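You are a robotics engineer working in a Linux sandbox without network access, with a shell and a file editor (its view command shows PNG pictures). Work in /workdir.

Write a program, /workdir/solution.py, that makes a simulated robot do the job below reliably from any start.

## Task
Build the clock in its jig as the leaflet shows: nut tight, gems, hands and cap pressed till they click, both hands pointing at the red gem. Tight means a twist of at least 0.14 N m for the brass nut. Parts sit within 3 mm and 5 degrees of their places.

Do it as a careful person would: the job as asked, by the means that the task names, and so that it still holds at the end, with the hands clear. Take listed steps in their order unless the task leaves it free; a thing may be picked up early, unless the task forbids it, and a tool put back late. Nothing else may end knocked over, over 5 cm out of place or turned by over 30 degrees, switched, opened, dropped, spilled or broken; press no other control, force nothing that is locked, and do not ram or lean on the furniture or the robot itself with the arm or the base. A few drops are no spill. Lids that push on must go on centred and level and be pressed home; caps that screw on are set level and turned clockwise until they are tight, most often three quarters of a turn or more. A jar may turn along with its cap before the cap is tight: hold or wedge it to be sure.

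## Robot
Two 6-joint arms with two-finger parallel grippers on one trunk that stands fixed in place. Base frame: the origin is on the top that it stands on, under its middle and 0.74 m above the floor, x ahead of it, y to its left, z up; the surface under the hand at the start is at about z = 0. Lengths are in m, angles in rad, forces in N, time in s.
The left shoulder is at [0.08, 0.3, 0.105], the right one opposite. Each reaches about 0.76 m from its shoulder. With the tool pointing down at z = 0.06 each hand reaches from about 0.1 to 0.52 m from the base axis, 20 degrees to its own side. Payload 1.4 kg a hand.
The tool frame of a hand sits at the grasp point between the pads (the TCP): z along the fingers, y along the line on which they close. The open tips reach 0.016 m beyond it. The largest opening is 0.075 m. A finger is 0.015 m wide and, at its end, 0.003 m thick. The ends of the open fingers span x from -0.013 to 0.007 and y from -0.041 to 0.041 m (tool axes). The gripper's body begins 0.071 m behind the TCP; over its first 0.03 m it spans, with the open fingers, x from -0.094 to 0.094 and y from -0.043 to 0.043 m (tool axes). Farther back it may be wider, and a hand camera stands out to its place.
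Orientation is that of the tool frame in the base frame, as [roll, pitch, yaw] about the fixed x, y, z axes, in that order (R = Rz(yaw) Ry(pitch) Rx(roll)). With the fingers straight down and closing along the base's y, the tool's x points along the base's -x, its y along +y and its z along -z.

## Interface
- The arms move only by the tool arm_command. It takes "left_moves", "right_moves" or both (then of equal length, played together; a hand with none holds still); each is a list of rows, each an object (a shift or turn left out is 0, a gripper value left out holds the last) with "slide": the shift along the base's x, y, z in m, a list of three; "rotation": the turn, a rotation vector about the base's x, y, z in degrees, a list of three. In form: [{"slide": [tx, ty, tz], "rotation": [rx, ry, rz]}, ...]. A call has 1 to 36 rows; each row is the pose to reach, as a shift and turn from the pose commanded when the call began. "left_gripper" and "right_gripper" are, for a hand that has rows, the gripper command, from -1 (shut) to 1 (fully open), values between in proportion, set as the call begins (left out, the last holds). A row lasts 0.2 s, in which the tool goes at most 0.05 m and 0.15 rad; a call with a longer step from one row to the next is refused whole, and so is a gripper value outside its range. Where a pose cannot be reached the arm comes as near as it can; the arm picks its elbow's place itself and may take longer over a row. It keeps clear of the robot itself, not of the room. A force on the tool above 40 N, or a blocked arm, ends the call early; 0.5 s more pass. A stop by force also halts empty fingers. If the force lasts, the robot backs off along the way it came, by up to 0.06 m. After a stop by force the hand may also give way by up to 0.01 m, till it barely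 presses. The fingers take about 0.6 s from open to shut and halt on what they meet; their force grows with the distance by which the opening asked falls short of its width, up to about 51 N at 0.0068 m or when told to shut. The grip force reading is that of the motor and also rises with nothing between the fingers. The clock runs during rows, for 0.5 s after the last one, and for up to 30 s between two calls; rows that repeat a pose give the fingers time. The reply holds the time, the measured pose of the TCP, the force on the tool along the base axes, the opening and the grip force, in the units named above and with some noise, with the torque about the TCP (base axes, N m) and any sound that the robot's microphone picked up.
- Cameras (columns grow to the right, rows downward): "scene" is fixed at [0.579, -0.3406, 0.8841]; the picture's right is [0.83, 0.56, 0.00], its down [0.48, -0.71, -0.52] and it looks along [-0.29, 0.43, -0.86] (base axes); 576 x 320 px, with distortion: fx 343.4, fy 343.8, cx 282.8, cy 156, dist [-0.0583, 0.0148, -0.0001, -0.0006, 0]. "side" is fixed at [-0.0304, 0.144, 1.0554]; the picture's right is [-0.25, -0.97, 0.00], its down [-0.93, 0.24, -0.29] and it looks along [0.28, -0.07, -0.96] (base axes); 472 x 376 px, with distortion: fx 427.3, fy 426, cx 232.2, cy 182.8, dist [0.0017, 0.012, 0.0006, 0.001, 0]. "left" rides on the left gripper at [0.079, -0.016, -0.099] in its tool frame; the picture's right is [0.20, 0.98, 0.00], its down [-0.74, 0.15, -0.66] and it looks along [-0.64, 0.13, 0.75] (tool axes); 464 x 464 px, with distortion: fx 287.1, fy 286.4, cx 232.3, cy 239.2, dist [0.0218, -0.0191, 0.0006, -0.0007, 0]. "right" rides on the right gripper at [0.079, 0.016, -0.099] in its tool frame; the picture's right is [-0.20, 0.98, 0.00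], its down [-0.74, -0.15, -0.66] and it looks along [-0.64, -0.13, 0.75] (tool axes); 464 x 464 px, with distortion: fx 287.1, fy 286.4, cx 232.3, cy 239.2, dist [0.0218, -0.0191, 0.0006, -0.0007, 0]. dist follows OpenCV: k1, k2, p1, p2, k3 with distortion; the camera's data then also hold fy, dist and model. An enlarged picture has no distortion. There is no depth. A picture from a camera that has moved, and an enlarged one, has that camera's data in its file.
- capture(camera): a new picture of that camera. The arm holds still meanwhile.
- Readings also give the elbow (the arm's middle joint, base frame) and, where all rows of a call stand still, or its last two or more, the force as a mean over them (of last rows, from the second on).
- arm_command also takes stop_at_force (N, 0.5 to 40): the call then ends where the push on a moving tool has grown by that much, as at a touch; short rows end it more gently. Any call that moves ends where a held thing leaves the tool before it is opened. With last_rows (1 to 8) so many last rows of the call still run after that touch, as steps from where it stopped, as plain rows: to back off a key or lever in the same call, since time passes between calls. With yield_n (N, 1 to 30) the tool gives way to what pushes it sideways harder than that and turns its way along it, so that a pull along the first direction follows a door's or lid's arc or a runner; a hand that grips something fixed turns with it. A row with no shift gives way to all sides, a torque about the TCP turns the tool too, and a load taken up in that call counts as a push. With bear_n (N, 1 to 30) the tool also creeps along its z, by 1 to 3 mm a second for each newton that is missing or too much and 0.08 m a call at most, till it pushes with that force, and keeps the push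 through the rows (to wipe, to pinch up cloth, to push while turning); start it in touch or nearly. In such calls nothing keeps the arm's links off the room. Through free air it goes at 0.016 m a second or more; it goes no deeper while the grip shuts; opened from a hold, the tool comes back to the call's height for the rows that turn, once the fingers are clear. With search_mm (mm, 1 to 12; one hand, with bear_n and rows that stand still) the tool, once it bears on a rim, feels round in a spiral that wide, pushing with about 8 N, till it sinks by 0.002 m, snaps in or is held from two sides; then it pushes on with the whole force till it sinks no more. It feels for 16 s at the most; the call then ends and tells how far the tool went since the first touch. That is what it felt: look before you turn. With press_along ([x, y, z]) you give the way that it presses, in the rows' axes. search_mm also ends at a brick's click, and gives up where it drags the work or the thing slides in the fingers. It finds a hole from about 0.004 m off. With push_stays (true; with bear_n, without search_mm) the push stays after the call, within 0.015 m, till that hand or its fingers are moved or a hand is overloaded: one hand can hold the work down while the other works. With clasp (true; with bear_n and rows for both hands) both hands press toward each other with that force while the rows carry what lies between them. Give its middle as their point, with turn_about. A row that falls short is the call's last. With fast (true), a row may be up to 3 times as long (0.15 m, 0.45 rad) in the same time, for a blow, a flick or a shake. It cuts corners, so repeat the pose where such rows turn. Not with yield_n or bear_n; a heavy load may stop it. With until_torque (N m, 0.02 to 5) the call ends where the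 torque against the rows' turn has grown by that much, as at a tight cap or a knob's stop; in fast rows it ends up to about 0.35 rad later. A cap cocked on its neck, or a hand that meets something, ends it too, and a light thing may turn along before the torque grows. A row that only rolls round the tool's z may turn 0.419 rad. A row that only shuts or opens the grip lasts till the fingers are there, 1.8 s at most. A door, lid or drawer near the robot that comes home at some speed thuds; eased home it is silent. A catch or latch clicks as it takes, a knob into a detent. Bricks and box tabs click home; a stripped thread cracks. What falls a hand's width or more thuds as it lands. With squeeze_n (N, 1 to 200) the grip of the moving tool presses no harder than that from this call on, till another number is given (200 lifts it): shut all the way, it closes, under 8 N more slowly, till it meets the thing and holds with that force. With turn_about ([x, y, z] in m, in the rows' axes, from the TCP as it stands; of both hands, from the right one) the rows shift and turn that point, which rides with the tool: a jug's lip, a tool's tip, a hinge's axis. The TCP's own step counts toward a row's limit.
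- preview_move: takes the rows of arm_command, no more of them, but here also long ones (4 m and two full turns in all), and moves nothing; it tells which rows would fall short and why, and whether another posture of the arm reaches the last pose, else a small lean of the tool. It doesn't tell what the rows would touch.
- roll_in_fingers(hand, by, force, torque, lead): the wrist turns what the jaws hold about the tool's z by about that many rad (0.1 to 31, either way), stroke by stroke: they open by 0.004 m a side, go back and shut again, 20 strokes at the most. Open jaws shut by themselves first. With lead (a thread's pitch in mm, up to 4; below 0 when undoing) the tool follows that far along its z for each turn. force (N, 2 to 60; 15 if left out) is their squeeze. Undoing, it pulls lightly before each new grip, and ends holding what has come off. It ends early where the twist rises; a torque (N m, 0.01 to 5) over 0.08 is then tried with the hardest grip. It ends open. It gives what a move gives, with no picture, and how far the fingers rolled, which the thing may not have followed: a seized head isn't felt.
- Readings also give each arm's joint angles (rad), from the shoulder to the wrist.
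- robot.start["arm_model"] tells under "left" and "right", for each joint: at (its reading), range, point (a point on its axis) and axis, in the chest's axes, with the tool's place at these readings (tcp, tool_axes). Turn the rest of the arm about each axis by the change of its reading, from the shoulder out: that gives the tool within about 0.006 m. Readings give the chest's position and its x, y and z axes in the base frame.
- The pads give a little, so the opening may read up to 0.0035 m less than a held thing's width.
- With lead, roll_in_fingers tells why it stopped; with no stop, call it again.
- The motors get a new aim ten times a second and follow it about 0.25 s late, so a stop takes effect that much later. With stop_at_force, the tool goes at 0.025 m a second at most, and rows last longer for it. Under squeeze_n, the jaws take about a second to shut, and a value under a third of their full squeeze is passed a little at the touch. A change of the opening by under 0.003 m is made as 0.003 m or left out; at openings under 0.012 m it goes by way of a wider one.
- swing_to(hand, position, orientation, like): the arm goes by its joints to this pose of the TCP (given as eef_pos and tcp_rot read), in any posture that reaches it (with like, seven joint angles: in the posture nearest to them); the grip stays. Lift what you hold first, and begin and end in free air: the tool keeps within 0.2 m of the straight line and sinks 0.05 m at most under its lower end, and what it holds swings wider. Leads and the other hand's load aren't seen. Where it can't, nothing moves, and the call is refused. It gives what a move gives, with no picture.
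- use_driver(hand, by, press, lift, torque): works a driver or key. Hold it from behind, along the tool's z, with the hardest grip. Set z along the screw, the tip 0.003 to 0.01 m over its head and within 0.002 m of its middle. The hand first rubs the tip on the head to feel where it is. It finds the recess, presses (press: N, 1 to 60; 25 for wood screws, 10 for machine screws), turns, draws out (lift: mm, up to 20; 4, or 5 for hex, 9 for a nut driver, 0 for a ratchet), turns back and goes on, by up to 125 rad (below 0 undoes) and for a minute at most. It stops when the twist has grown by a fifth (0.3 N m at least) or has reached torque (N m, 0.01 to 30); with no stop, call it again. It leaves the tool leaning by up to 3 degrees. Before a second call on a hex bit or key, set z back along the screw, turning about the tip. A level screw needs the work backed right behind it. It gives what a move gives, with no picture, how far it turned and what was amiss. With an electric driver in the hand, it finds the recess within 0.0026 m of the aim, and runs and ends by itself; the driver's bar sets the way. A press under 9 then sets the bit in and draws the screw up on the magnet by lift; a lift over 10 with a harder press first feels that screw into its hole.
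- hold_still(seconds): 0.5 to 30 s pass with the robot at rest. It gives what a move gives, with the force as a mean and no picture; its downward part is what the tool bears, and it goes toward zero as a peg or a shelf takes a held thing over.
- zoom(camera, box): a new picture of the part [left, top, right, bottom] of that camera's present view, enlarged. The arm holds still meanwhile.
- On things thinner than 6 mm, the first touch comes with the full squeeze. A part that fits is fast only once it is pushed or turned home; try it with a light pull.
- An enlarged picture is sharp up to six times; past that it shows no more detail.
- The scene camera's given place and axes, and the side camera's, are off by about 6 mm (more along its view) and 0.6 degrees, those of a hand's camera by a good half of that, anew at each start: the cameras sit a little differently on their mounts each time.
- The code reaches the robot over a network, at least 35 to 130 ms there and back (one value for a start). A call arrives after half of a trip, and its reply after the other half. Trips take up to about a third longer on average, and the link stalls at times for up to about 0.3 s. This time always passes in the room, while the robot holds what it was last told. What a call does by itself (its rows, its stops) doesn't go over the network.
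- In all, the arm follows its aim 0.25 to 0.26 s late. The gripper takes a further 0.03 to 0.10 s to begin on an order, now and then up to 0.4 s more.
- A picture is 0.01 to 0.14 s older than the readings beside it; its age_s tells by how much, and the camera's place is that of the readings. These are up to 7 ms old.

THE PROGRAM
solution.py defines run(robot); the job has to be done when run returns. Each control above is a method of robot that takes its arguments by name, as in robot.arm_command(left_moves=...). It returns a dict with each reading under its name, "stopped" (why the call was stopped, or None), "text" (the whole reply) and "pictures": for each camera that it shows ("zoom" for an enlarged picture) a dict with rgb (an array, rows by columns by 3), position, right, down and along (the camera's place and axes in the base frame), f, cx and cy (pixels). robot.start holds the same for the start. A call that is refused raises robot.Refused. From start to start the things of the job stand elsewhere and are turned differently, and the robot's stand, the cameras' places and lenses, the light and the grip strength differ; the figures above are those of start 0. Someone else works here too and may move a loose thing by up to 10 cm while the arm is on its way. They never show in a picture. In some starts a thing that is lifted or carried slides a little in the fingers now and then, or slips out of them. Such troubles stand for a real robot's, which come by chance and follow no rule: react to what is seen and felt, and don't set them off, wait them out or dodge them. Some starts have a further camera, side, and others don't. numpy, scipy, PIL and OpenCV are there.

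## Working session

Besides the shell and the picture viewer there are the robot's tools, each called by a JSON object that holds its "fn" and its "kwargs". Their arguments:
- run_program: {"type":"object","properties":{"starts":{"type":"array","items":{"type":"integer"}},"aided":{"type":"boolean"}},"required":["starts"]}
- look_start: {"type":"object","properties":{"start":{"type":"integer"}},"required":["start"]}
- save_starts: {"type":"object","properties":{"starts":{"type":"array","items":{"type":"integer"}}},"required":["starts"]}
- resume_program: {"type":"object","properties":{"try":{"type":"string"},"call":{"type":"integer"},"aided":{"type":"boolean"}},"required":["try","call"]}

Start 0 reads:
clock: 0.0
left_eef_pos: [0.3995, 0.2963, 0.1161]
left_tcp_rot: [-3.131, 0.007, -3.131]
left_contact_force: [-1.1, 1.0, 0.1]
left_wrist_torque: [0.02, 0.03, 0.0]
left_finger_gap: 0.075
left_grasp_force: 0.0
left_joint angles: [0.003, 0.429, 0.0, 1.335, 1.37, 1.56, 0.014]
left_elbow: [0.19, 0.299, 0.3449]
right_eef_pos: [0.3087, -0.2972, 0.1304]
right_tcp_rot: [3.133, 0.007, -3.134]
right_contact_force: [-0.2, 0.6, 0.0]
right_wrist_torque: [0.01, -0.01, -0.02]
right_finger_gap: 0.075
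right_grasp_force: 0.1
right_joint angles: [0.005, 0.072, 0.0, 1.73, 1.333, 1.562, -0.002]
right_elbow: [0.099, -0.3, 0.368]
chest position: [0.0001, -0.0, 0.1049]
chest axes: [[1.0, 0.0, 0.0], [0.0, 1.0, 0.0], [0.0, 0.0, 1.0]]
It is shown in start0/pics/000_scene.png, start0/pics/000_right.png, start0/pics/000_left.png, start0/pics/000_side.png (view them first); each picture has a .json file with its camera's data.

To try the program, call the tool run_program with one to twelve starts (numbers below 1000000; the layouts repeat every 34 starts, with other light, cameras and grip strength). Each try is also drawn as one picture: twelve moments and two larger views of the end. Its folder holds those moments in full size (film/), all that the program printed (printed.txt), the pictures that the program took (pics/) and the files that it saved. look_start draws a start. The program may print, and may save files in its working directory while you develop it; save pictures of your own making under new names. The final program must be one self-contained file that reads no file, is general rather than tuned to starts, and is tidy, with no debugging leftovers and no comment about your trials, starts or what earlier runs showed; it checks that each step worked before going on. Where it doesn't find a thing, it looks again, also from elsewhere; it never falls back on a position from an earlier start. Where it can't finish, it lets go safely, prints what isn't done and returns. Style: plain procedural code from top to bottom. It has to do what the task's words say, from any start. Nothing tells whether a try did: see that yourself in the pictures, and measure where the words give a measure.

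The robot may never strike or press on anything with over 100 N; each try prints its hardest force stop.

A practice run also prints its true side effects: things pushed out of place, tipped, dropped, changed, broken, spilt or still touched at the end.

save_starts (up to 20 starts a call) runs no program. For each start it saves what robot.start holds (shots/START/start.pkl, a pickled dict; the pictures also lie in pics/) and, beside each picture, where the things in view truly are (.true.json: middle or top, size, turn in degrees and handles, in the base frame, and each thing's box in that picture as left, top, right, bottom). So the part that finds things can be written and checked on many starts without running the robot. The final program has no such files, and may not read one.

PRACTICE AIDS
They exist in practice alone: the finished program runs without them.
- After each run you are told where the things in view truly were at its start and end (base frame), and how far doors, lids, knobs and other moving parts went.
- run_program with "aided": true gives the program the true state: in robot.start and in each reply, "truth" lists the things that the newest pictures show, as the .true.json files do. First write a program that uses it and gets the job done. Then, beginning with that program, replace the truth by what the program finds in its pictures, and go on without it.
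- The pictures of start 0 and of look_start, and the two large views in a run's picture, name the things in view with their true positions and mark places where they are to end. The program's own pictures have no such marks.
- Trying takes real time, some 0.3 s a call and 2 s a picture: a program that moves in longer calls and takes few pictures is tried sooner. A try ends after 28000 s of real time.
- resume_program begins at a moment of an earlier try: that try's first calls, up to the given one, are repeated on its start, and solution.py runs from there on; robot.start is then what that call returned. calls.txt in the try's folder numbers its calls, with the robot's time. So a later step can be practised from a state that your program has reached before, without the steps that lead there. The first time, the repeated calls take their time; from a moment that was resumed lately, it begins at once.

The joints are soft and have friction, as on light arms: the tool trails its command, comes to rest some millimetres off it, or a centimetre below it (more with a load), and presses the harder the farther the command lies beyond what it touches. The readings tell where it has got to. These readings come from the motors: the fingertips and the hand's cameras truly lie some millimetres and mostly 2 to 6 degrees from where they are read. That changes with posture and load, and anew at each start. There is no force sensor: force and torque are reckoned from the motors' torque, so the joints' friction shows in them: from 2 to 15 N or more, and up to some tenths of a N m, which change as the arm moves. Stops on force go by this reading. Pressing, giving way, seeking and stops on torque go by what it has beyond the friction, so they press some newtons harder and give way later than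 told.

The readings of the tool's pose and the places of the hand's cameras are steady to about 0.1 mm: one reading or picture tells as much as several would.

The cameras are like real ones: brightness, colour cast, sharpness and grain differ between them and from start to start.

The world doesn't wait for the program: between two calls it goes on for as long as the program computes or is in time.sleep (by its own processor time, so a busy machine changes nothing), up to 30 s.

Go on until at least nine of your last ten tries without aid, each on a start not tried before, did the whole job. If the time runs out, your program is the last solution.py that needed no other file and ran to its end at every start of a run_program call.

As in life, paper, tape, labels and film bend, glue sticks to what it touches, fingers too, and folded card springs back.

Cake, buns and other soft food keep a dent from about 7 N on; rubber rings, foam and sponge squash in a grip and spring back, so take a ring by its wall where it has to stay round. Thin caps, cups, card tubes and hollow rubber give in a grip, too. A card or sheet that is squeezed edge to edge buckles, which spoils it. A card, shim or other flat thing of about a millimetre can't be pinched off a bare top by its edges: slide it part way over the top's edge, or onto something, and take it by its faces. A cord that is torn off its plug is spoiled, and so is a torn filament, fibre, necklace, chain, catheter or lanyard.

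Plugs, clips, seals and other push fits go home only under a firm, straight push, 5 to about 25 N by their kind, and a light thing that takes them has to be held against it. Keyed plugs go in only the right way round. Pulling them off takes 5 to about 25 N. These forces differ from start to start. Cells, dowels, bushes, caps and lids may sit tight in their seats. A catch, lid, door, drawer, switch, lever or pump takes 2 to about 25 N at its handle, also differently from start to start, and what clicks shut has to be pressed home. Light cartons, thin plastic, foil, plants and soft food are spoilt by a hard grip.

```bash
cd /workdir; ls -laR . | head -60; for f in start0/pics/*.json; do echo $f; cat $f; echo; done; nproc; free -g; python3 -c "import cv2, scipy, numpy; print(cv2.__version__, scipy.__version__, numpy.__version__)"; pip list 2>/dev/null
```

```text
.:
total 16
drwxr-xr-x  4 agent agent 4096 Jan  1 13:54 .
drwxr-xr-x 22 root  root  4096 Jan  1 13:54 ..
drwxr-xr-x  2 agent agent 4096 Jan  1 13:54 pics
drwxr-xr-x  3 agent agent 4096 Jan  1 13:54 start0

./pics:
total 8
drwxr-xr-x 2 agent agent 4096 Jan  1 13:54 .
drwxr-xr-x 4 agent agent 4096 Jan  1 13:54 ..

./start0:
total 12
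drwxr-xr-x 3 agent agent 4096 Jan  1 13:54 .
drwxr-xr-x 4 agent agent 4096 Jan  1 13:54 ..
drwxr-xr-x 2 agent agent 4096 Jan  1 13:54 pics

./start0/pics:
total 1144
drwxr-xr-x 2 agent agent   4096 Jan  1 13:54 .
drwxr-xr-x 3 agent agent   4096 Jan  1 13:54 ..
-rw-r--r-- 1 agent agent    276 Jan  1  1970 000_left.json
-rw-r--r-- 1 agent agent 275440 Jan  1  1970 000_left.png
-rw-r--r-- 1 agent agent    278 Jan  1  1970 000_right.json
-rw-r--r-- 1 agent agent 284900 Jan  1  1970 000_right.png
-rw-r--r-- 1 agent agent    275 Jan  1  1970 000_scene.json
-rw-r--r-- 1 agent agent 303293 Jan  1  1970 000_scene.png
-rw-r--r-- 1 agent agent    273 Jan  1  1970 000_side.json
-rw-r--r-- 1 agent agent 271803 Jan  1  1970 000_side.png
start0/pics/000_left.json
{"position": [0.32, 0.2809, 0.2147], "right": [-0.2114, 0.9773, -0.0124], "down": [0.7328, 0.1668, 0.6598], "along": [0.6469, 0.1303, -0.7514], "f": 287.1, "cx": 232.3, "cy": 239.2, "fy": 286.4, "dist": [0.0218, -0.0191, 0.0006, -0.0007, 0], "model": "radial", "age_s": 0.031}
start0/pics/000_right.json
{"position": [0.2297, -0.2824, 0.2297], "right": [0.1973, 0.9803, 0.009], "down": [0.7349, -0.1541, 0.6603], "along": [0.6487, -0.1237, -0.7509], "f": 287.1, "cx": 232.3, "cy": 239.2, "fy": 286.4, "dist": [0.0218, -0.0191, 0.0006, -0.0007, 0], "model": "radial", "age_s": 0.046}
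start0/pics/000_scene.json
{"position": [0.579, -0.3406, 0.8841], "right": [0.8251, 0.565, 0.0], "down": [0.4831, -0.7055, -0.5185], "along": [-0.293, 0.4278, -0.8551], "f": 343.4, "cx": 282.8, "cy": 156.0, "fy": 343.8, "dist": [-0.0583, 0.0148, -0.0001, -0.0006, 0], "model": "radial", "age_s": 0.093}
start0/pics/000_side.json
{"position": [-0.0304, 0.144, 1.0554], "right": [-0.2541, -0.9672, 0.0], "down": [-0.9265, 0.2435, -0.2868], "along": [0.2774, -0.0729, -0.958], "f": 427.3, "cx": 232.2, "cy": 182.8, "fy": 426.0, "dist": [0.0017, 0.012, 0.0006, 0.001, 0], "model": "radial", "age_s": 0.087}
2
               total        used        free      shared  buff/cache   available
Mem:               3           0           3           0           0           3
Swap:              0           0           0
4.12.0 1.16.1 2.3.5
```

View /workdir/start0/pics/000_scene.png

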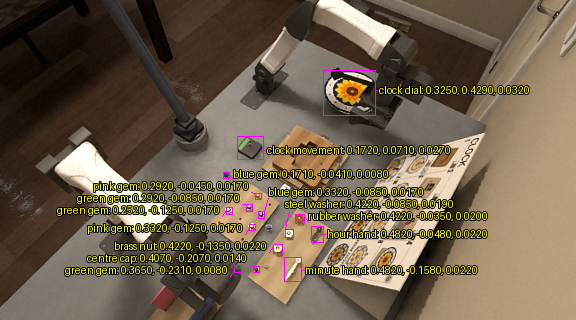

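View /workdir/start0/pics/000_side.png

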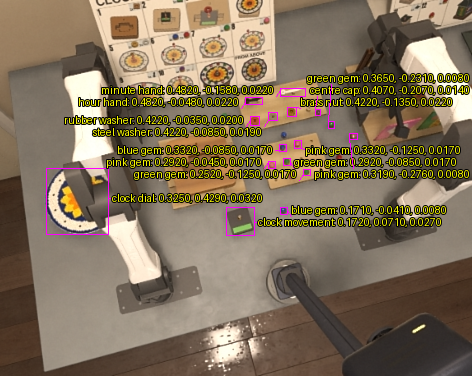

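View /workdir/start0/pics/000_left.png

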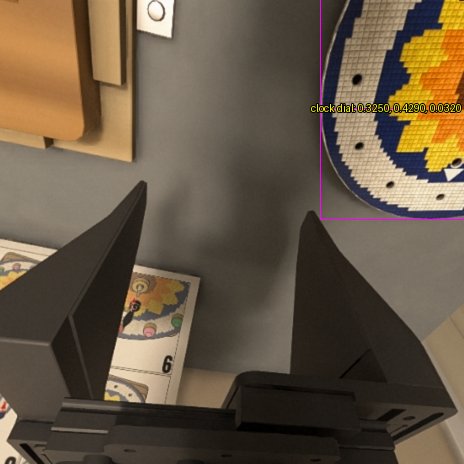

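View /workdir/start0/pics/000_right.png

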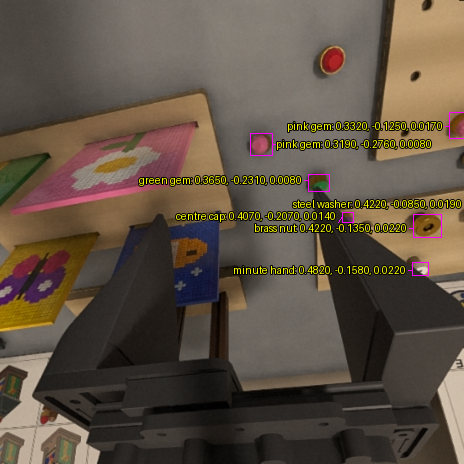

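{"fn": "save_starts", "kwargs": {"starts": [0,1,2,3,4,5,6,7,8,9,10,11,12,13,14,15,16,17,18,19]}}

```text
shots/0: start.pkl, pics/000_scene.true.json, pics/000_right.true.json, pics/000_left.true.json, pics/000_side.true.json
shots/1: start.pkl, pics/000_scene.true.json, pics/000_right.true.json, pics/000_left.true.json, pics/000_side.true.json
shots/2: start.pkl, pics/000_scene.true.json, pics/000_right.true.json, pics/000_left.true.json, pics/000_side.true.json
shots/3: start.pkl, pics/000_scene.true.json, pics/000_right.true.json, pics/000_left.true.json, pics/000_side.true.json
shots/4: start.pkl, pics/000_scene.true.json, pics/000_right.true.json, pics/000_left.true.json, pics/000_side.true.json
shots/5: start.pkl, pics/000_scene.true.json, pics/000_right.true.json, pics/000_left.true.json, pics/000_side.true.json
shots/6: start.pkl, pics/000_scene.true.json, pics/000_right.true.json, pics/000_left.true.json, pics/000_side.true.json
shots/7: start.pkl, pics/000_scene.true.json, pics/000_right.true.json, pics/000_left.true.json, pics/000_side.true.json
shots/8: start.pkl, pics/000_scene.true.json, pics/000_right.true.json, pics/000_left.true.json, pics/000_side.true.json
shots/9: start.pkl, pics/000_scene.true.json, pics/000_right.true.json, pics/000_left.true.json, pics/000_side.true.json
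shots/10: start.pkl, pics/000_scene.true.json, pics/000_right.true.json, pics/000_left.true.json, pics/000_side.true.json
shots/11: start.pkl, pics/000_scene.true.json, pics/000_right.true.json, pics/000_left.true.json, pics/000_side.true.json
shots/12: start.pkl, pics/000_scene.true.json, pics/000_right.true.json, pics/000_left.true.json, pics/000_side.true.json
shots/13: start.pkl, pics/000_scene.true.json, pics/000_right.true.json, pics/000_left.true.json, pics/000_side.true.json
shots/14: start.pkl, pics/000_scene.true.json, pics/000_right.true.json, pics/000_left.true.json, pics/000_side.true.json
shots/15: start.pkl, pics/000_scene.true.json, pics/000_right.true.json, pics/000_left.true.json, pics/000_side.true.json
shots/16: start.pkl, pics/000_scene.true.json, pics/000_right.true.json, pics/000_left.true.json, pics/000_side.true.json
shots/17: start.pkl, pics/000_scene.true.json, pics/000_right.true.json, pics/000_left.true.json, pics/000_side.true.json
shots/18: start.pkl, pics/000_scene.true.json, pics/000_right.true.json, pics/000_left.true.json, pics/000_side.true.json
shots/19: start.pkl, pics/000_scene.true.json, pics/000_right.true.json, pics/000_left.true.json, pics/000_side.true.json
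```

{"fn": "save_starts", "kwargs": {"starts": [20,21,22,23,24,25,26,27,28,29,30,31,32,33]}}

```text
shots/20: start.pkl, pics/000_scene.true.json, pics/000_right.true.json, pics/000_left.true.json, pics/000_side.true.json
shots/21: start.pkl, pics/000_scene.true.json, pics/000_right.true.json, pics/000_left.true.json, pics/000_side.true.json
shots/22: start.pkl, pics/000_scene.true.json, pics/000_right.true.json, pics/000_left.true.json, pics/000_side.true.json
shots/23: start.pkl, pics/000_scene.true.json, pics/000_right.true.json, pics/000_left.true.json, pics/000_side.true.json
shots/24: start.pkl, pics/000_scene.true.json, pics/000_right.true.json, pics/000_left.true.json, pics/000_side.true.json
shots/25: start.pkl, pics/000_scene.true.json, pics/000_right.true.json, pics/000_left.true.json, pics/000_side.true.json
shots/26: start.pkl, pics/000_scene.true.json, pics/000_right.true.json, pics/000_left.true.json, pics/000_side.true.json
shots/27: start.pkl, pics/000_scene.true.json, pics/000_right.true.json, pics/000_left.true.json, pics/000_side.true.json
shots/28: start.pkl, pics/000_scene.true.json, pics/000_right.true.json, pics/000_left.true.json, pics/000_side.true.json
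shots/29: start.pkl, pics/000_scene.true.json, pics/000_right.true.json, pics/000_left.true.json, pics/000_side.true.json
shots/30: start.pkl, pics/000_scene.true.json, pics/000_right.true.json, pics/000_left.true.json, pics/000_side.true.json
shots/31: start.pkl, pics/000_scene.true.json, pics/000_right.true.json, pics/000_left.true.json, pics/000_side.true.json
shots/32: start.pkl, pics/000_scene.true.json, pics/000_right.true.json, pics/000_left.true.json, pics/000_side.true.json
shots/33: start.pkl, pics/000_scene.true.json, pics/000_right.true.json, pics/000_left.true.json, pics/000_side.true.json
```

```bash
cd /workdir; ls shots/0 shots/0/pics; cat shots/0/pics/000_side.true.json; python3 -c "
import pickle
d=pickle.load(open('shots/0/start.pkl','rb'))
for k,v in d.items():
    if k=='pictures':
        for c,p in v.items(): print(c,{a:(b.shape if a=='rgb' else b) for a,b in p.items()})
    else: print(k,v)
"
```

```text
shots/0:
pics
start.pkl

shots/0/pics:
000_left.json
000_left.png
000_left.true.json
000_right.json
000_right.png
000_right.true.json
000_scene.json
000_scene.png
000_scene.true.json
000_side.json
000_side.png
000_side.true.json
{"time_s": 0.0, "things": [{"name": "clock movement", "centre": [0.172, 0.071, 0.027], "size": [0.054, 0.06, 0.054], "yaw": -88.0, "tilt": 0, "foot_top_z": [0.0, 0.055], "box": [226, 207, 254, 235]}, {"name": "rubber washer", "centre": [0.422, -0.035, 0.02], "size": [0.024, 0.024, 0.004], "yaw": -90.0, "tilt": 0, "foot_top_z": [0.018, 0.022], "box": [250, 116, 259, 125]}, {"name": "clock dial", "centre": [0.325, 0.429, 0.032], "size": [0.19, 0.19, 0.004], "yaw": -76.0, "tilt": 0, "foot_top_z": [0.03, 0.034], "box": [46, 168, 108, 234]}, {"name": "steel washer", "centre": [0.422, -0.085, 0.019], "size": [0.022, 0.022, 0.002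], "yaw": -90.0, "tilt": 0, "foot_top_z": [0.018, 0.02], "box": [268, 112, 277, 120]}, {"name": "brass nut", "centre": [0.422, -0.135, 0.022], "size": [0.022, 0.022, 0.008], "yaw": -90.0, "tilt": 0, "foot_top_z": [0.018, 0.026], "box": [287, 107, 296, 116]}, {"name": "hour hand", "centre": [0.482, -0.048, 0.022], "size": [0.014, 0.049, 0.008], "yaw": 180.0, "tilt": 0, "foot_top_z": [0.018, 0.026], "box": [245, 97, 262, 104]}, {"name": "minute hand", "centre": [0.482, -0.158, 0.022], "size": [0.014, 0.069, 0.008], "yaw": -180.0, "tilt": 0, "foot_top_z": [0.018, 0.026], "box": [280, 88, 305, 96]}, {"name": "centre cap", "centre": [0.407, -0.207, 0.014], "size": [0.013, 0.013, 0.012], "yaw": -137.0, "tilt": 0, "foot_top_z": [0.008, 0.02], "box": [315, 109, 320, 115]}, {"name": "green gem", "centre": [0.292, -0.085, 0.017], "size": [0.016, 0.016, 0.017], "yaw": -90.0, "tilt": 0, "foot_top_z": [0.008, 0.026], "box": [283, 158, 290, 165]}, {"name": "pink gem", "centre": [0.332, -0.125, 0.017], "size": [0.016, 0.016, 0.017], "yaw": -90.0, "tilt": 0, "foot_top_z": [0.008, 0.026], "box": [294, 140, 301, 148]}, {"name": "blue gem", "centre": [0.171, -0.041, 0.008], "size": [0.016, 0.016, 0.017], "yaw": 39.0, "tilt": 31, "foot_top_z": [-0.005, 0.021], "box": [280, 207, 287, 214]}, {"name": "green gem", "centre": [0.365, -0.231, 0.008], "size": [0.016, 0.016, 0.017], "yaw": 16.0, "tilt": 31, "foot_top_z": [-0.004, 0.02], "box": [328, 121, 334, 128]}, {"name": "pink gem", "centre": [0.319, -0.276, 0.008], "size": [0.016, 0.016, 0.017], "yaw": -114.0, "tilt": 31, "foot_top_z": [-0.004, 0.02], "box": [349, 133, 357, 139]}, {"name": "blue gem", "centre": [0.332, -0.085, 0.017], "size": [0.016, 0.016, 0.017], "yaw": -90.0, "tilt": 0, "foot_top_z": [0.008, 0.026], "box": [279, 144, 286, 151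]}, {"name": "green gem", "centre": [0.252, -0.125, 0.017], "size": [0.016, 0.016, 0.017], "yaw": -90.0, "tilt": 0, "foot_top_z": [0.008, 0.026], "box": [303, 169, 310, 175]}, {"name": "pink gem", "centre": [0.292, -0.045, 0.017], "size": [0.016, 0.016, 0.017], "yaw": -90.0, "tilt": 0, "foot_top_z": [0.008, 0.026], "box": [268, 161, 275, 168]}]}stopped None
text clock: 0.0
left_eef_pos: [0.3995, 0.2963, 0.1161]
left_tcp_rot: [-3.131, 0.007, -3.131]
left_contact_force: [-1.1, 1.0, 0.1]
left_wrist_torque: [0.02, 0.03, 0.0]
left_finger_gap: 0.075
left_grasp_force: 0.0
left_joint angles: [0.003, 0.429, 0.0, 1.335, 1.37, 1.56, 0.014]
left_elbow: [0.19, 0.299, 0.3449]
right_eef_pos: [0.3087, -0.2972, 0.1304]
right_tcp_rot: [3.133, 0.007, -3.134]
right_contact_force: [-0.2, 0.6, 0.0]
right_wrist_torque: [0.01, -0.01, -0.02]
right_finger_gap: 0.075
right_grasp_force: 0.1
right_joint angles: [0.005, 0.072, 0.0, 1.73, 1.333, 1.562, -0.002]
right_elbow: [0.099, -0.3, 0.368]
chest position: [0.0001, -0.0, 0.1049]
chest axes: [[1.0, 0.0, 0.0], [0.0, 1.0, 0.0], [0.0, 0.0, 1.0]]
clock 0.0
left_eef_pos [0.3995, 0.2963, 0.1161]
left_tcp_rot [-3.131, 0.007, -3.131]
left_contact_force [-1.1, 1.0, 0.1]
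left_wrist_torque [0.02, 0.03, 0.0]
left_finger_gap 0.075
left_grasp_force 0.0
left_joint angles [0.003, 0.429, 0.0, 1.335, 1.37, 1.56, 0.014]
left_elbow [0.19, 0.299, 0.3449]
right_eef_pos [0.3087, -0.2972, 0.1304]
right_tcp_rot [3.133, 0.007, -3.134]
right_contact_force [-0.2, 0.6, 0.0]
right_wrist_torque [0.01, -0.01, -0.02]
right_finger_gap 0.075
right_grasp_force 0.1
right_joint angles [0.005, 0.072, 0.0, 1.73, 1.333, 1.562, -0.002]
right_elbow [0.099, -0.3, 0.368]
chest position [0.0001, -0.0, 0.1049]
chest axes [[1.0, 0.0, 0.0], [0.0, 1.0, 0.0], [0.0, 0.0, 1.0]]
scene {'position': array([ 0.579 , -0.3406,  0.8841]), 'right': array([0.8251, 0.565 , 0.    ]), 'down': array([ 0.4831, -0.7055, -0.5185]), 'along': array([-0.293 ,  0.4278, -0.8551]), 'f': 343.4, 'cx': 282.8, 'cy': 156.0, 'fy': 343.8, 'dist': array([-0.0583,  0.0148, -0.0001, -0.0006,  0.    ]), 'model': 'radial', 'age_s': 0.093, 'rgb': (320, 576, 3)}
right {'position': array([ 0.2297, -0.2824,  0.2297]), 'right': array([0.1973, 0.9803, 0.009 ]), 'down': array([ 0.7349, -0.1541,  0.6603]), 'along': array([ 0.6487, -0.1237, -0.7509]), 'f': 287.1, 'cx': 232.3, 'cy': 239.2, 'fy': 286.4, 'dist': array([ 0.0218, -0.0191,  0.0006, -0.0007,  0.    ]), 'model': 'radial', 'age_s': 0.046, 'rgb': (464, 464, 3)}
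left {'position': array([0.32  , 0.2809, 0.2147]), 'right': array([-0.2114,  0.9773, -0.0124]), 'down': array([0.7328, 0.1668, 0.6598]), 'along': array([ 0.6469,  0.1303, -0.7514]), 'f': 287.1, 'cx': 232.3, 'cy': 239.2, 'fy': 286.4, 'dist': array([ 0.0218, -0.0191,  0.0006, -0.0007,  0.    ]), 'model': 'radial', 'age_s': 0.031, 'rgb': (464, 464, 3)}
side {'position': array([-0.0304,  0.144 ,  1.0554]), 'right': array([-0.2541, -0.9672,  0.    ]), 'down': array([-0.9265,  0.2435, -0.2868]), 'along': array([ 0.2774, -0.0729, -0.958 ]), 'f': 427.3, 'cx': 232.2, 'cy': 182.8, 'fy': 426.0, 'dist': array([0.0017, 0.012 , 0.0006, 0.001 , 0.    ]), 'model': 'radial', 'age_s': 0.087, 'rgb': (376, 472, 3)}
arm_model {'left': {'at': [0.00384, 0.42935, 0.0, 1.33553, 1.36973, 1.56032, 0.01361], 'range': [[-2.58309, 3.01942], [-1.53589, 2.05949], [0.0, 0.0], [0.03491, 3.05433], [-1.53589, 1.53589], [0.03491, 3.10669], [-2.05949, 2.05949]], 'point': [[0.06, 0.3, -0.0409], [0.08, 0.2999, 0.0], [0.08, 0.2999, 0.0], [0.1899, 0.2995, 0.2401], [0.4419, 0.2985, 0.2517], [0.4819, 0.2984, 0.1779], [0.4426, 0.2982, 0.1424]], 'axis': [[0.0, 0.0, -1.0], [0.0038, 1.0, 0.0], [0.0, 0.0, 0.0], [0.0038, 1.0, 0.0], [0.0038, 1.0, 0.0], [1.0, -0.0038, 0.0069], [-0.0069, 0.0105, 0.9999]], 'slides': [False, False, False, False, False, False, False], 'tcp': [0.3995, 0.2964, 0.0111], 'tool_axes': [[-0.9999, -0.0099, -0.0068], [-0.0098, 0.9999, -0.0106], [0.0069, -0.0105, -0.9999]]}, 'right': {'at': [0.00576, 0.07156, 0.0, 1.72945, 1.33378, 1.56242, -0.00105], 'range': [[-2.58309, 3.01942], [-1.53589, 2.05949], [0.0, 0.0], [0.03491, 3.05433], [-1.53589, 1.53589], [0.03491, 3.10669], [-2.05949, 2.05949]], 'point': [[0.06, -0.3, -0.0409], [0.08, -0.2999, 0.0], [0.08, -0.2999, 0.0], [0.0989, -0.2998, 0.2634], [0.3511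, -0.2983, 0.2659], [0.3911, -0.2981, 0.1921], [0.3518, -0.298, 0.1566]], 'axis': [[0.0, 0.0, 1.0], [-0.0058, 1.0, 0.0], [0.0, 0.0, 0.0], [-0.0058, 1.0, 0.0], [-0.0058, 1.0, 0.0], [-1.0, -0.0058, -0.0068], [0.0067, 0.0084, -0.9999]], 'slides': [False, False, False, False, False, False, False], 'tcp': [0.3087, -0.2972, 0.0253], 'tool_axes': [[-1.0, -0.0068, -0.0068], [-0.0069, 0.9999, 0.0083], [0.0067, 0.0084, -0.9999]]}}
```

```bash
cd /workdir; mkdir -p v; python3 -c "
import cv2
a=cv2.imread('shots/0/pics/000_scene.png'); b=cv2.imread('shots/0/pics/000_side.png')
cv2.imwrite('v/a.png',cv2.resize(a,None,fx=2.5,fy=2.5,interpolation=cv2.INTER_CUBIC))
cv2.imwrite('v/b.png',cv2.resize(b,None,fx=2.5,fy=2.5,interpolation=cv2.INTER_CUBIC))
"
```

```text
(no output)
```

View /workdir/v/a.png

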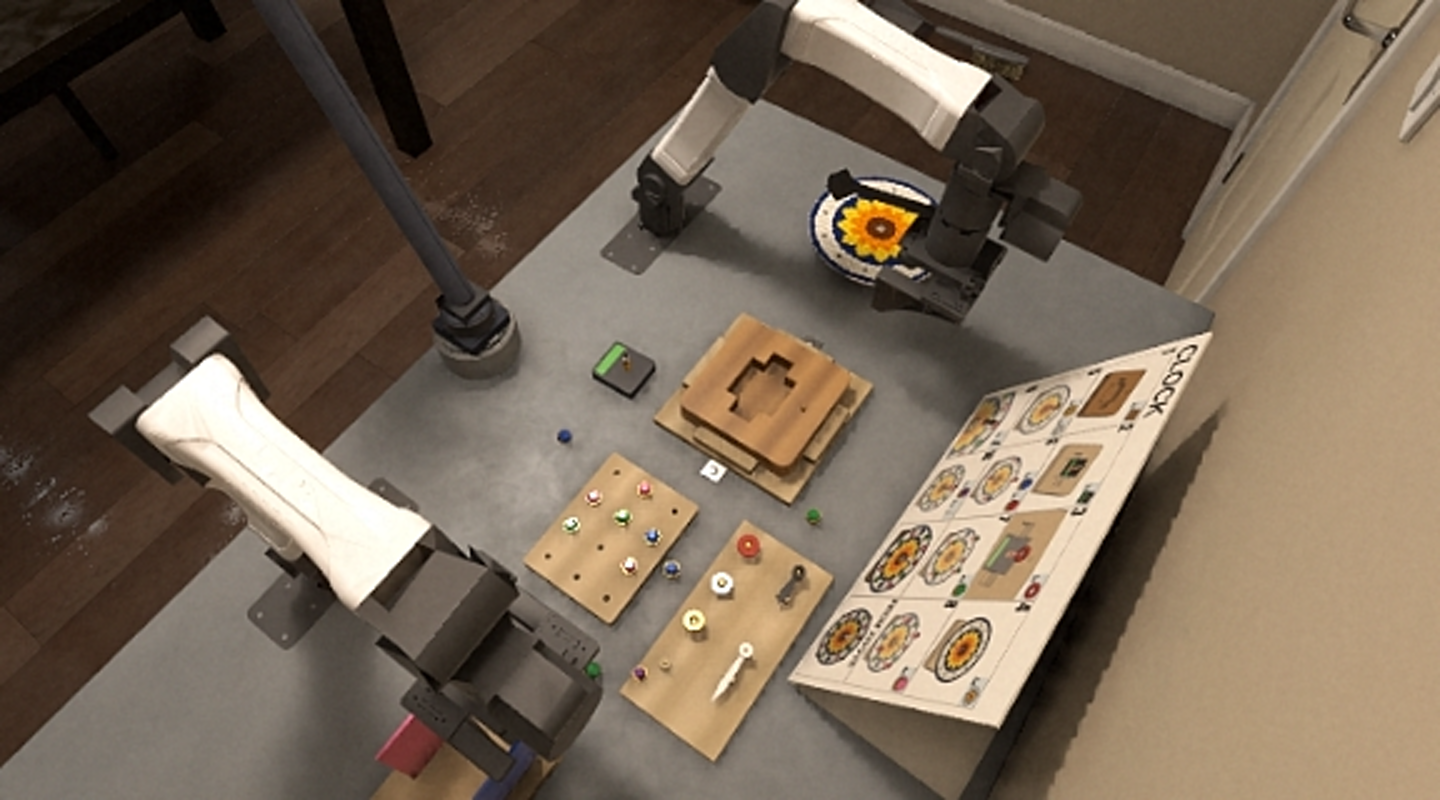

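View /workdir/v/b.png

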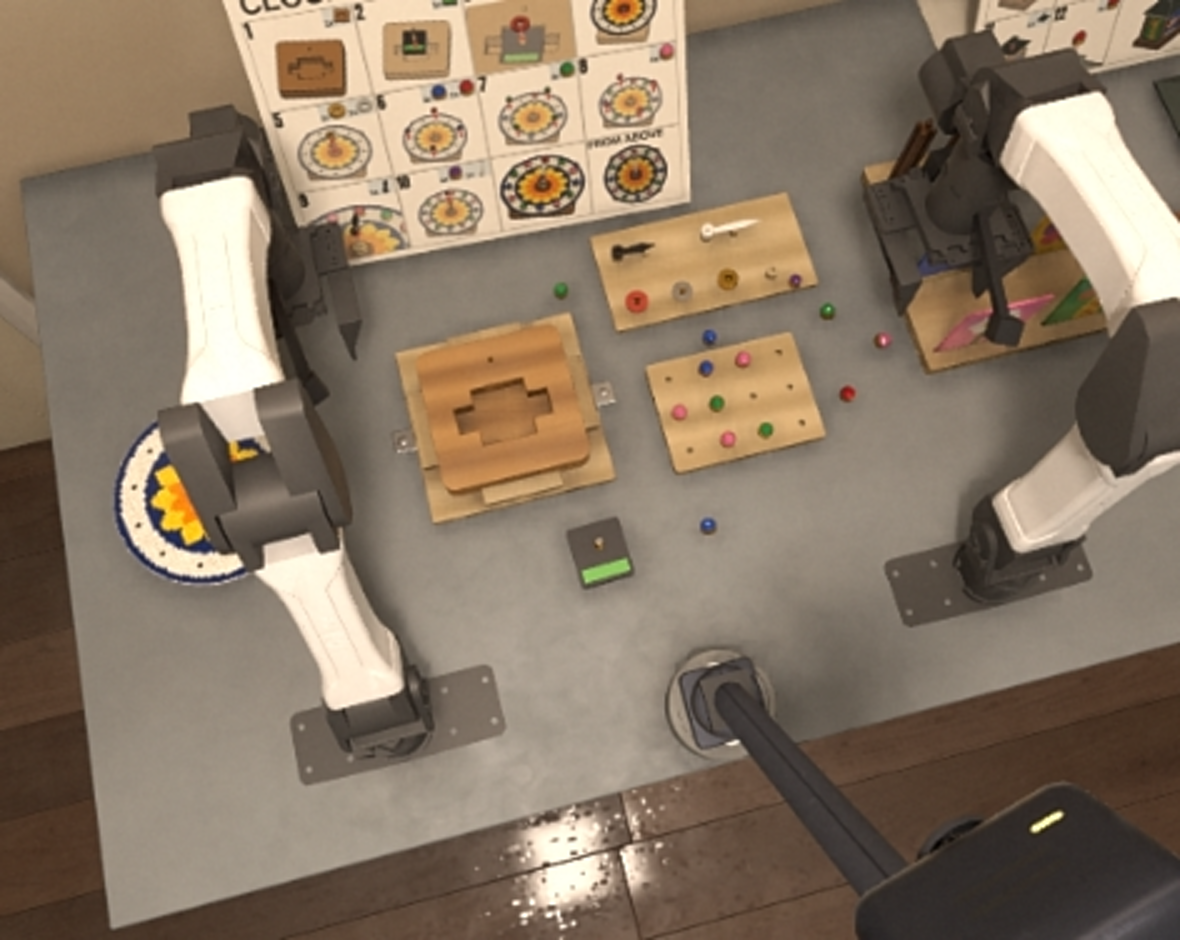

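```bash
cd /workdir; python3 -c "
import cv2, numpy as np
for k in range(3):
    ims=[]
    for s in range(k*12,k*12+12):
        if s<34:
            a=cv2.imread(f'shots/{s}/pics/000_side.png')
            a=cv2.resize(a,(472,376))
            cv2.putText(a,str(s),(5,20),0,0.7,(0,255,255),2)
        else: a=np.zeros((376,472,3),np.uint8)
        ims.append(a)
    cv2.imwrite(f'v/side{k}.png',np.vstack([np.hstack(ims[i*4:i*4+4]) for i in range(3)]))
    ims=[]
    for s in range(k*12,k*12+12):
        if s<34:
            a=cv2.imread(f'shots/{s}/pics/000_scene.png')
            a=cv2.resize(a,(576,320))
            cv2.putText(a,str(s),(5,20),0,0.7,(0,255,255),2)
        else: a=np.zeros((320,576,3),np.uint8)
        ims.append(a)
    cv2.imwrite(f'v/scene{k}.png',np.vstack([np.hstack(ims[i*3:i*3+3]) for i in range(4)]))
import json
for s in range(34):
    for c in ['scene','side']:
        j=json.load(open(f'shots/{s}/pics/000_{c}.json')); a=cv2.imread(f'shots/{s}/pics/000_{c}.png')
        print(s,c,j['position'],j['along'],j['f'],a.shape[:2],end=' | ')
    print()
"
```

```text
0 scene [0.579, -0.3406, 0.8841] [-0.293, 0.4278, -0.8551] 343.4 (320, 576) | 0 side [-0.0304, 0.144, 1.0554] [0.2774, -0.0729, -0.958] 427.3 (376, 472) | 
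1 scene [-0.1027, -0.3181, 0.886] [0.3292, 0.4201, -0.8457] 335.6 (320, 576) | 1 side [0.5484, -1.0476, 0.4959] [-0.2781, 0.8941, -0.351] 513.0 (376, 472) | 
2 scene [-0.4195, -0.5243, 0.4222] [0.7082, 0.6483, -0.2796] 417.7 (320, 576) | 2 side [-0.1186, 0.3617, 1.0701] [0.3254, -0.1949, -0.9253] 443.9 (376, 472) | 
3 scene [-0.2551, -0.4273, 0.6732] [0.5503, 0.6186, -0.5607] 412.5 (320, 576) | 3 side [-0.1249, 1.3923, 0.528] [0.272, -0.9032, -0.3322] 513.0 (376, 472) | 
4 scene [-0.3626, -0.4264, 0.5239] [0.6156, 0.6564, -0.436] 399.4 (320, 576) | 4 side [0.1838, 1.0511, 0.3711] [0.0667, -0.947, -0.3143] 429.5 (376, 472) | 
5 scene [-0.0704, -0.5136, 0.7639] [0.3435, 0.6824, -0.6453] 391.8 (320, 576) | 5 side [-0.0171, 1.0283, 0.5044] [0.3089, -0.8359, -0.4538] 426.9 (376, 472) | 
6 scene [-0.2488, -0.4297, 0.7741] [0.4155, 0.6701, -0.6151] 417.7 (320, 576) | 6 side [0.0854, 1.1537, 0.5092] [0.1227, -0.8719, -0.4741] 428.1 (376, 472) | 
7 scene [-0.1794, -0.3678, 0.841] [0.3804, 0.5606, -0.7355] 404.3 (320, 576) | 7 side [0.5642, -0.4217, 0.8409] [-0.3301, 0.5638, -0.7571] 376.1 (376, 472) | 
8 scene [-0.2436, -0.4039, 0.7885] [0.4982, 0.5933, -0.6323] 417.7 (320, 576) | 8 side [0.0233, 1.098, 0.4266] [0.2185, -0.9062, -0.3619] 432.6 (376, 472) | 
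9 scene [0.1559, 1.0119, 0.4627] [0.0492, -0.9046, -0.4234] 417.7 (320, 576) | 9 side [-0.6362, -0.7956, 0.565] [0.6822, 0.6616, -0.3114] 513.0 (376, 472) | 
10 scene [-0.2579, -0.5619, 0.5581] [0.5436, 0.7278, -0.4181] 417.7 (320, 576) | 10 side [0.471, -0.4513, 0.8729] [-0.2426, 0.6336, -0.7347] 430.9 (376, 472) | 
11 scene [0.1262, -0.7456, 0.3299] [0.1739, 0.9554, -0.2386] 417.7 (320, 576) | 11 side [0.4268, 0.9869, 0.3295] [-0.0874, -0.9525, -0.2918] 513.0 (376, 472) | 
12 scene [0.3543, -0.7528, 0.3541] [-0.0512, 0.9514, -0.3036] 390.3 (320, 576) | 12 side [0.0722, 0.961, 0.374] [0.1897, -0.934, -0.3027] 421.8 (376, 472) | 
13 scene [-0.2831, 0.6124, 0.6703] [0.5442, -0.6016, -0.5848] 417.7 (320, 576) | 13 side [0.0759, -0.1554, 1.0137] [0.1271, 0.2487, -0.9602] 405.2 (376, 472) | 
14 scene [-0.1159, -0.413, 0.8451] [0.3337, 0.5409, -0.7721] 406.7 (320, 576) | 14 side [0.3193, 0.9336, 0.5564] [-0.1081, -0.8378, -0.5352] 424.6 (376, 472) | 
15 scene [-0.1215, -0.495, 0.7588] [0.3356, 0.7108, -0.6182] 400.6 (320, 576) | 15 side [-0.1123, 1.0799, 0.4444] [0.4377, -0.8217, -0.3649] 495.5 (376, 472) | 
16 scene [-0.0929, -0.4482, 0.8227] [0.3188, 0.5867, -0.7444] 387.2 (320, 576) | 16 side [-0.1008, -1.0468, 0.4874] [0.3222, 0.9037, -0.2819] 513.0 (376, 472) | 
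17 scene [0.5747, -0.5002, 0.7719] [-0.3142, 0.6998, -0.6415] 417.0 (320, 576) | 17 side [-0.3137, -0.5834, 0.4869] [0.6034, 0.7136, -0.3559] 398.4 (376, 472) | 
18 scene [-0.3815, -0.4255, 0.6426] [0.6835, 0.5012, -0.5306] 417.7 (320, 576) | 18 side [0.2519, -0.7431, 0.4791] [-0.1005, 0.9025, -0.4188] 452.7 (376, 472) | 
19 scene [0.0263, -0.8513, 0.382] [0.2315, 0.9235, -0.306] 417.7 (320, 576) | 19 side [0.0812, 0.8426, 0.3499] [0.1424, -0.9538, -0.2644] 396.5 (376, 472) | 
20 scene [-0.3031, 0.7015, 0.4391] [0.584, -0.7283, -0.3584] 417.7 (320, 576) | 20 side [-0.0914, 0.0762, 0.9966] [0.395, 0.0058, -0.9187] 472.7 (376, 472) | 
21 scene [-0.2647, -0.3891, 0.6508] [0.6084, 0.5497, -0.5724] 395.5 (320, 576) | 21 side [0.075, 1.0637, 0.3472] [0.2057, -0.9381, -0.2788] 479.2 (376, 472) | 
22 scene [-0.371, -0.3796, 0.6832] [0.6213, 0.5316, -0.5757] 417.7 (320, 576) | 22 side [-0.1152, -1.0413, 0.5353] [0.2687, 0.9098, -0.3163] 513.0 (376, 472) | 
23 scene [-0.2635, -0.3889, 0.6814] [0.4699, 0.6392, -0.6088] 371.4 (320, 576) | 23 side [-0.0308, 0.2202, 1.0673] [0.2368, -0.0164, -0.9714] 391.5 (376, 472) | 
24 scene [-0.2263, 0.5663, 0.7707] [0.5252, -0.507, -0.6834] 394.0 (320, 576) | 24 side [-0.443, -0.8731, 0.4805] [0.5764, 0.7671, -0.2818] 513.0 (376, 472) | 
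25 scene [-0.0703, -0.3033, 0.8528] [0.3087, 0.532, -0.7885] 350.6 (320, 576) | 25 side [0.0349, 1.0261, 0.3246] [0.2627, -0.9335, -0.2439] 448.7 (376, 472) | 
26 scene [-0.169, -0.3957, 0.7357] [0.4822, 0.5708, -0.6646] 387.5 (320, 576) | 26 side [0.1181, 0.2595, 1.0891] [0.1468, -0.0411, -0.9883] 426.4 (376, 472) | 
27 scene [0.2239, -0.8201, 0.3236] [-0.0317, 0.9723, -0.2316] 417.7 (320, 576) | 27 side [-0.6744, 0.9707, 0.5498] [0.6669, -0.6762, -0.313] 513.0 (376, 472) | 
28 scene [-0.1228, -0.3306, 0.8645] [0.3776, 0.4876, -0.7872] 415.5 (320, 576) | 28 side [0.123, -0.7243, 0.3404] [0.1353, 0.9504, -0.2802] 463.8 (376, 472) | 
29 scene [0.1374, -0.6754, 0.4326] [0.0753, 0.9165, -0.3929] 413.6 (320, 576) | 29 side [-0.1176, 0.2901, 1.0101] [0.3512, -0.0828, -0.9326] 402.1 (376, 472) | 
30 scene [-0.0515, -0.3611, 0.8475] [0.2867, 0.5825, -0.7606] 417.7 (320, 576) | 30 side [-0.0632, 0.2656, 1.0245] [0.2995, -0.089, -0.9499] 411.1 (376, 472) | 
31 scene [-0.264, -0.3214, 0.817] [0.5404, 0.448, -0.7122] 417.7 (320, 576) | 31 side [0.29, 1.3223, 0.3656] [-0.0498, -0.9787, -0.1992] 513.0 (376, 472) | 
32 scene [-0.2689, -0.6498, 0.4345] [0.5359, 0.7988, -0.2734] 417.7 (320, 576) | 32 side [-0.1146, 1.1441, 0.4341] [0.3122, -0.8831, -0.3502] 443.2 (376, 472) | 
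33 scene [-0.1987, -0.2762, 0.8453] [0.4568, 0.4598, -0.7615] 398.4 (320, 576) | 33 side [-0.5993, -0.6731, 0.592] [0.6942, 0.6293, -0.3493] 513.0 (376, 472) | 
```

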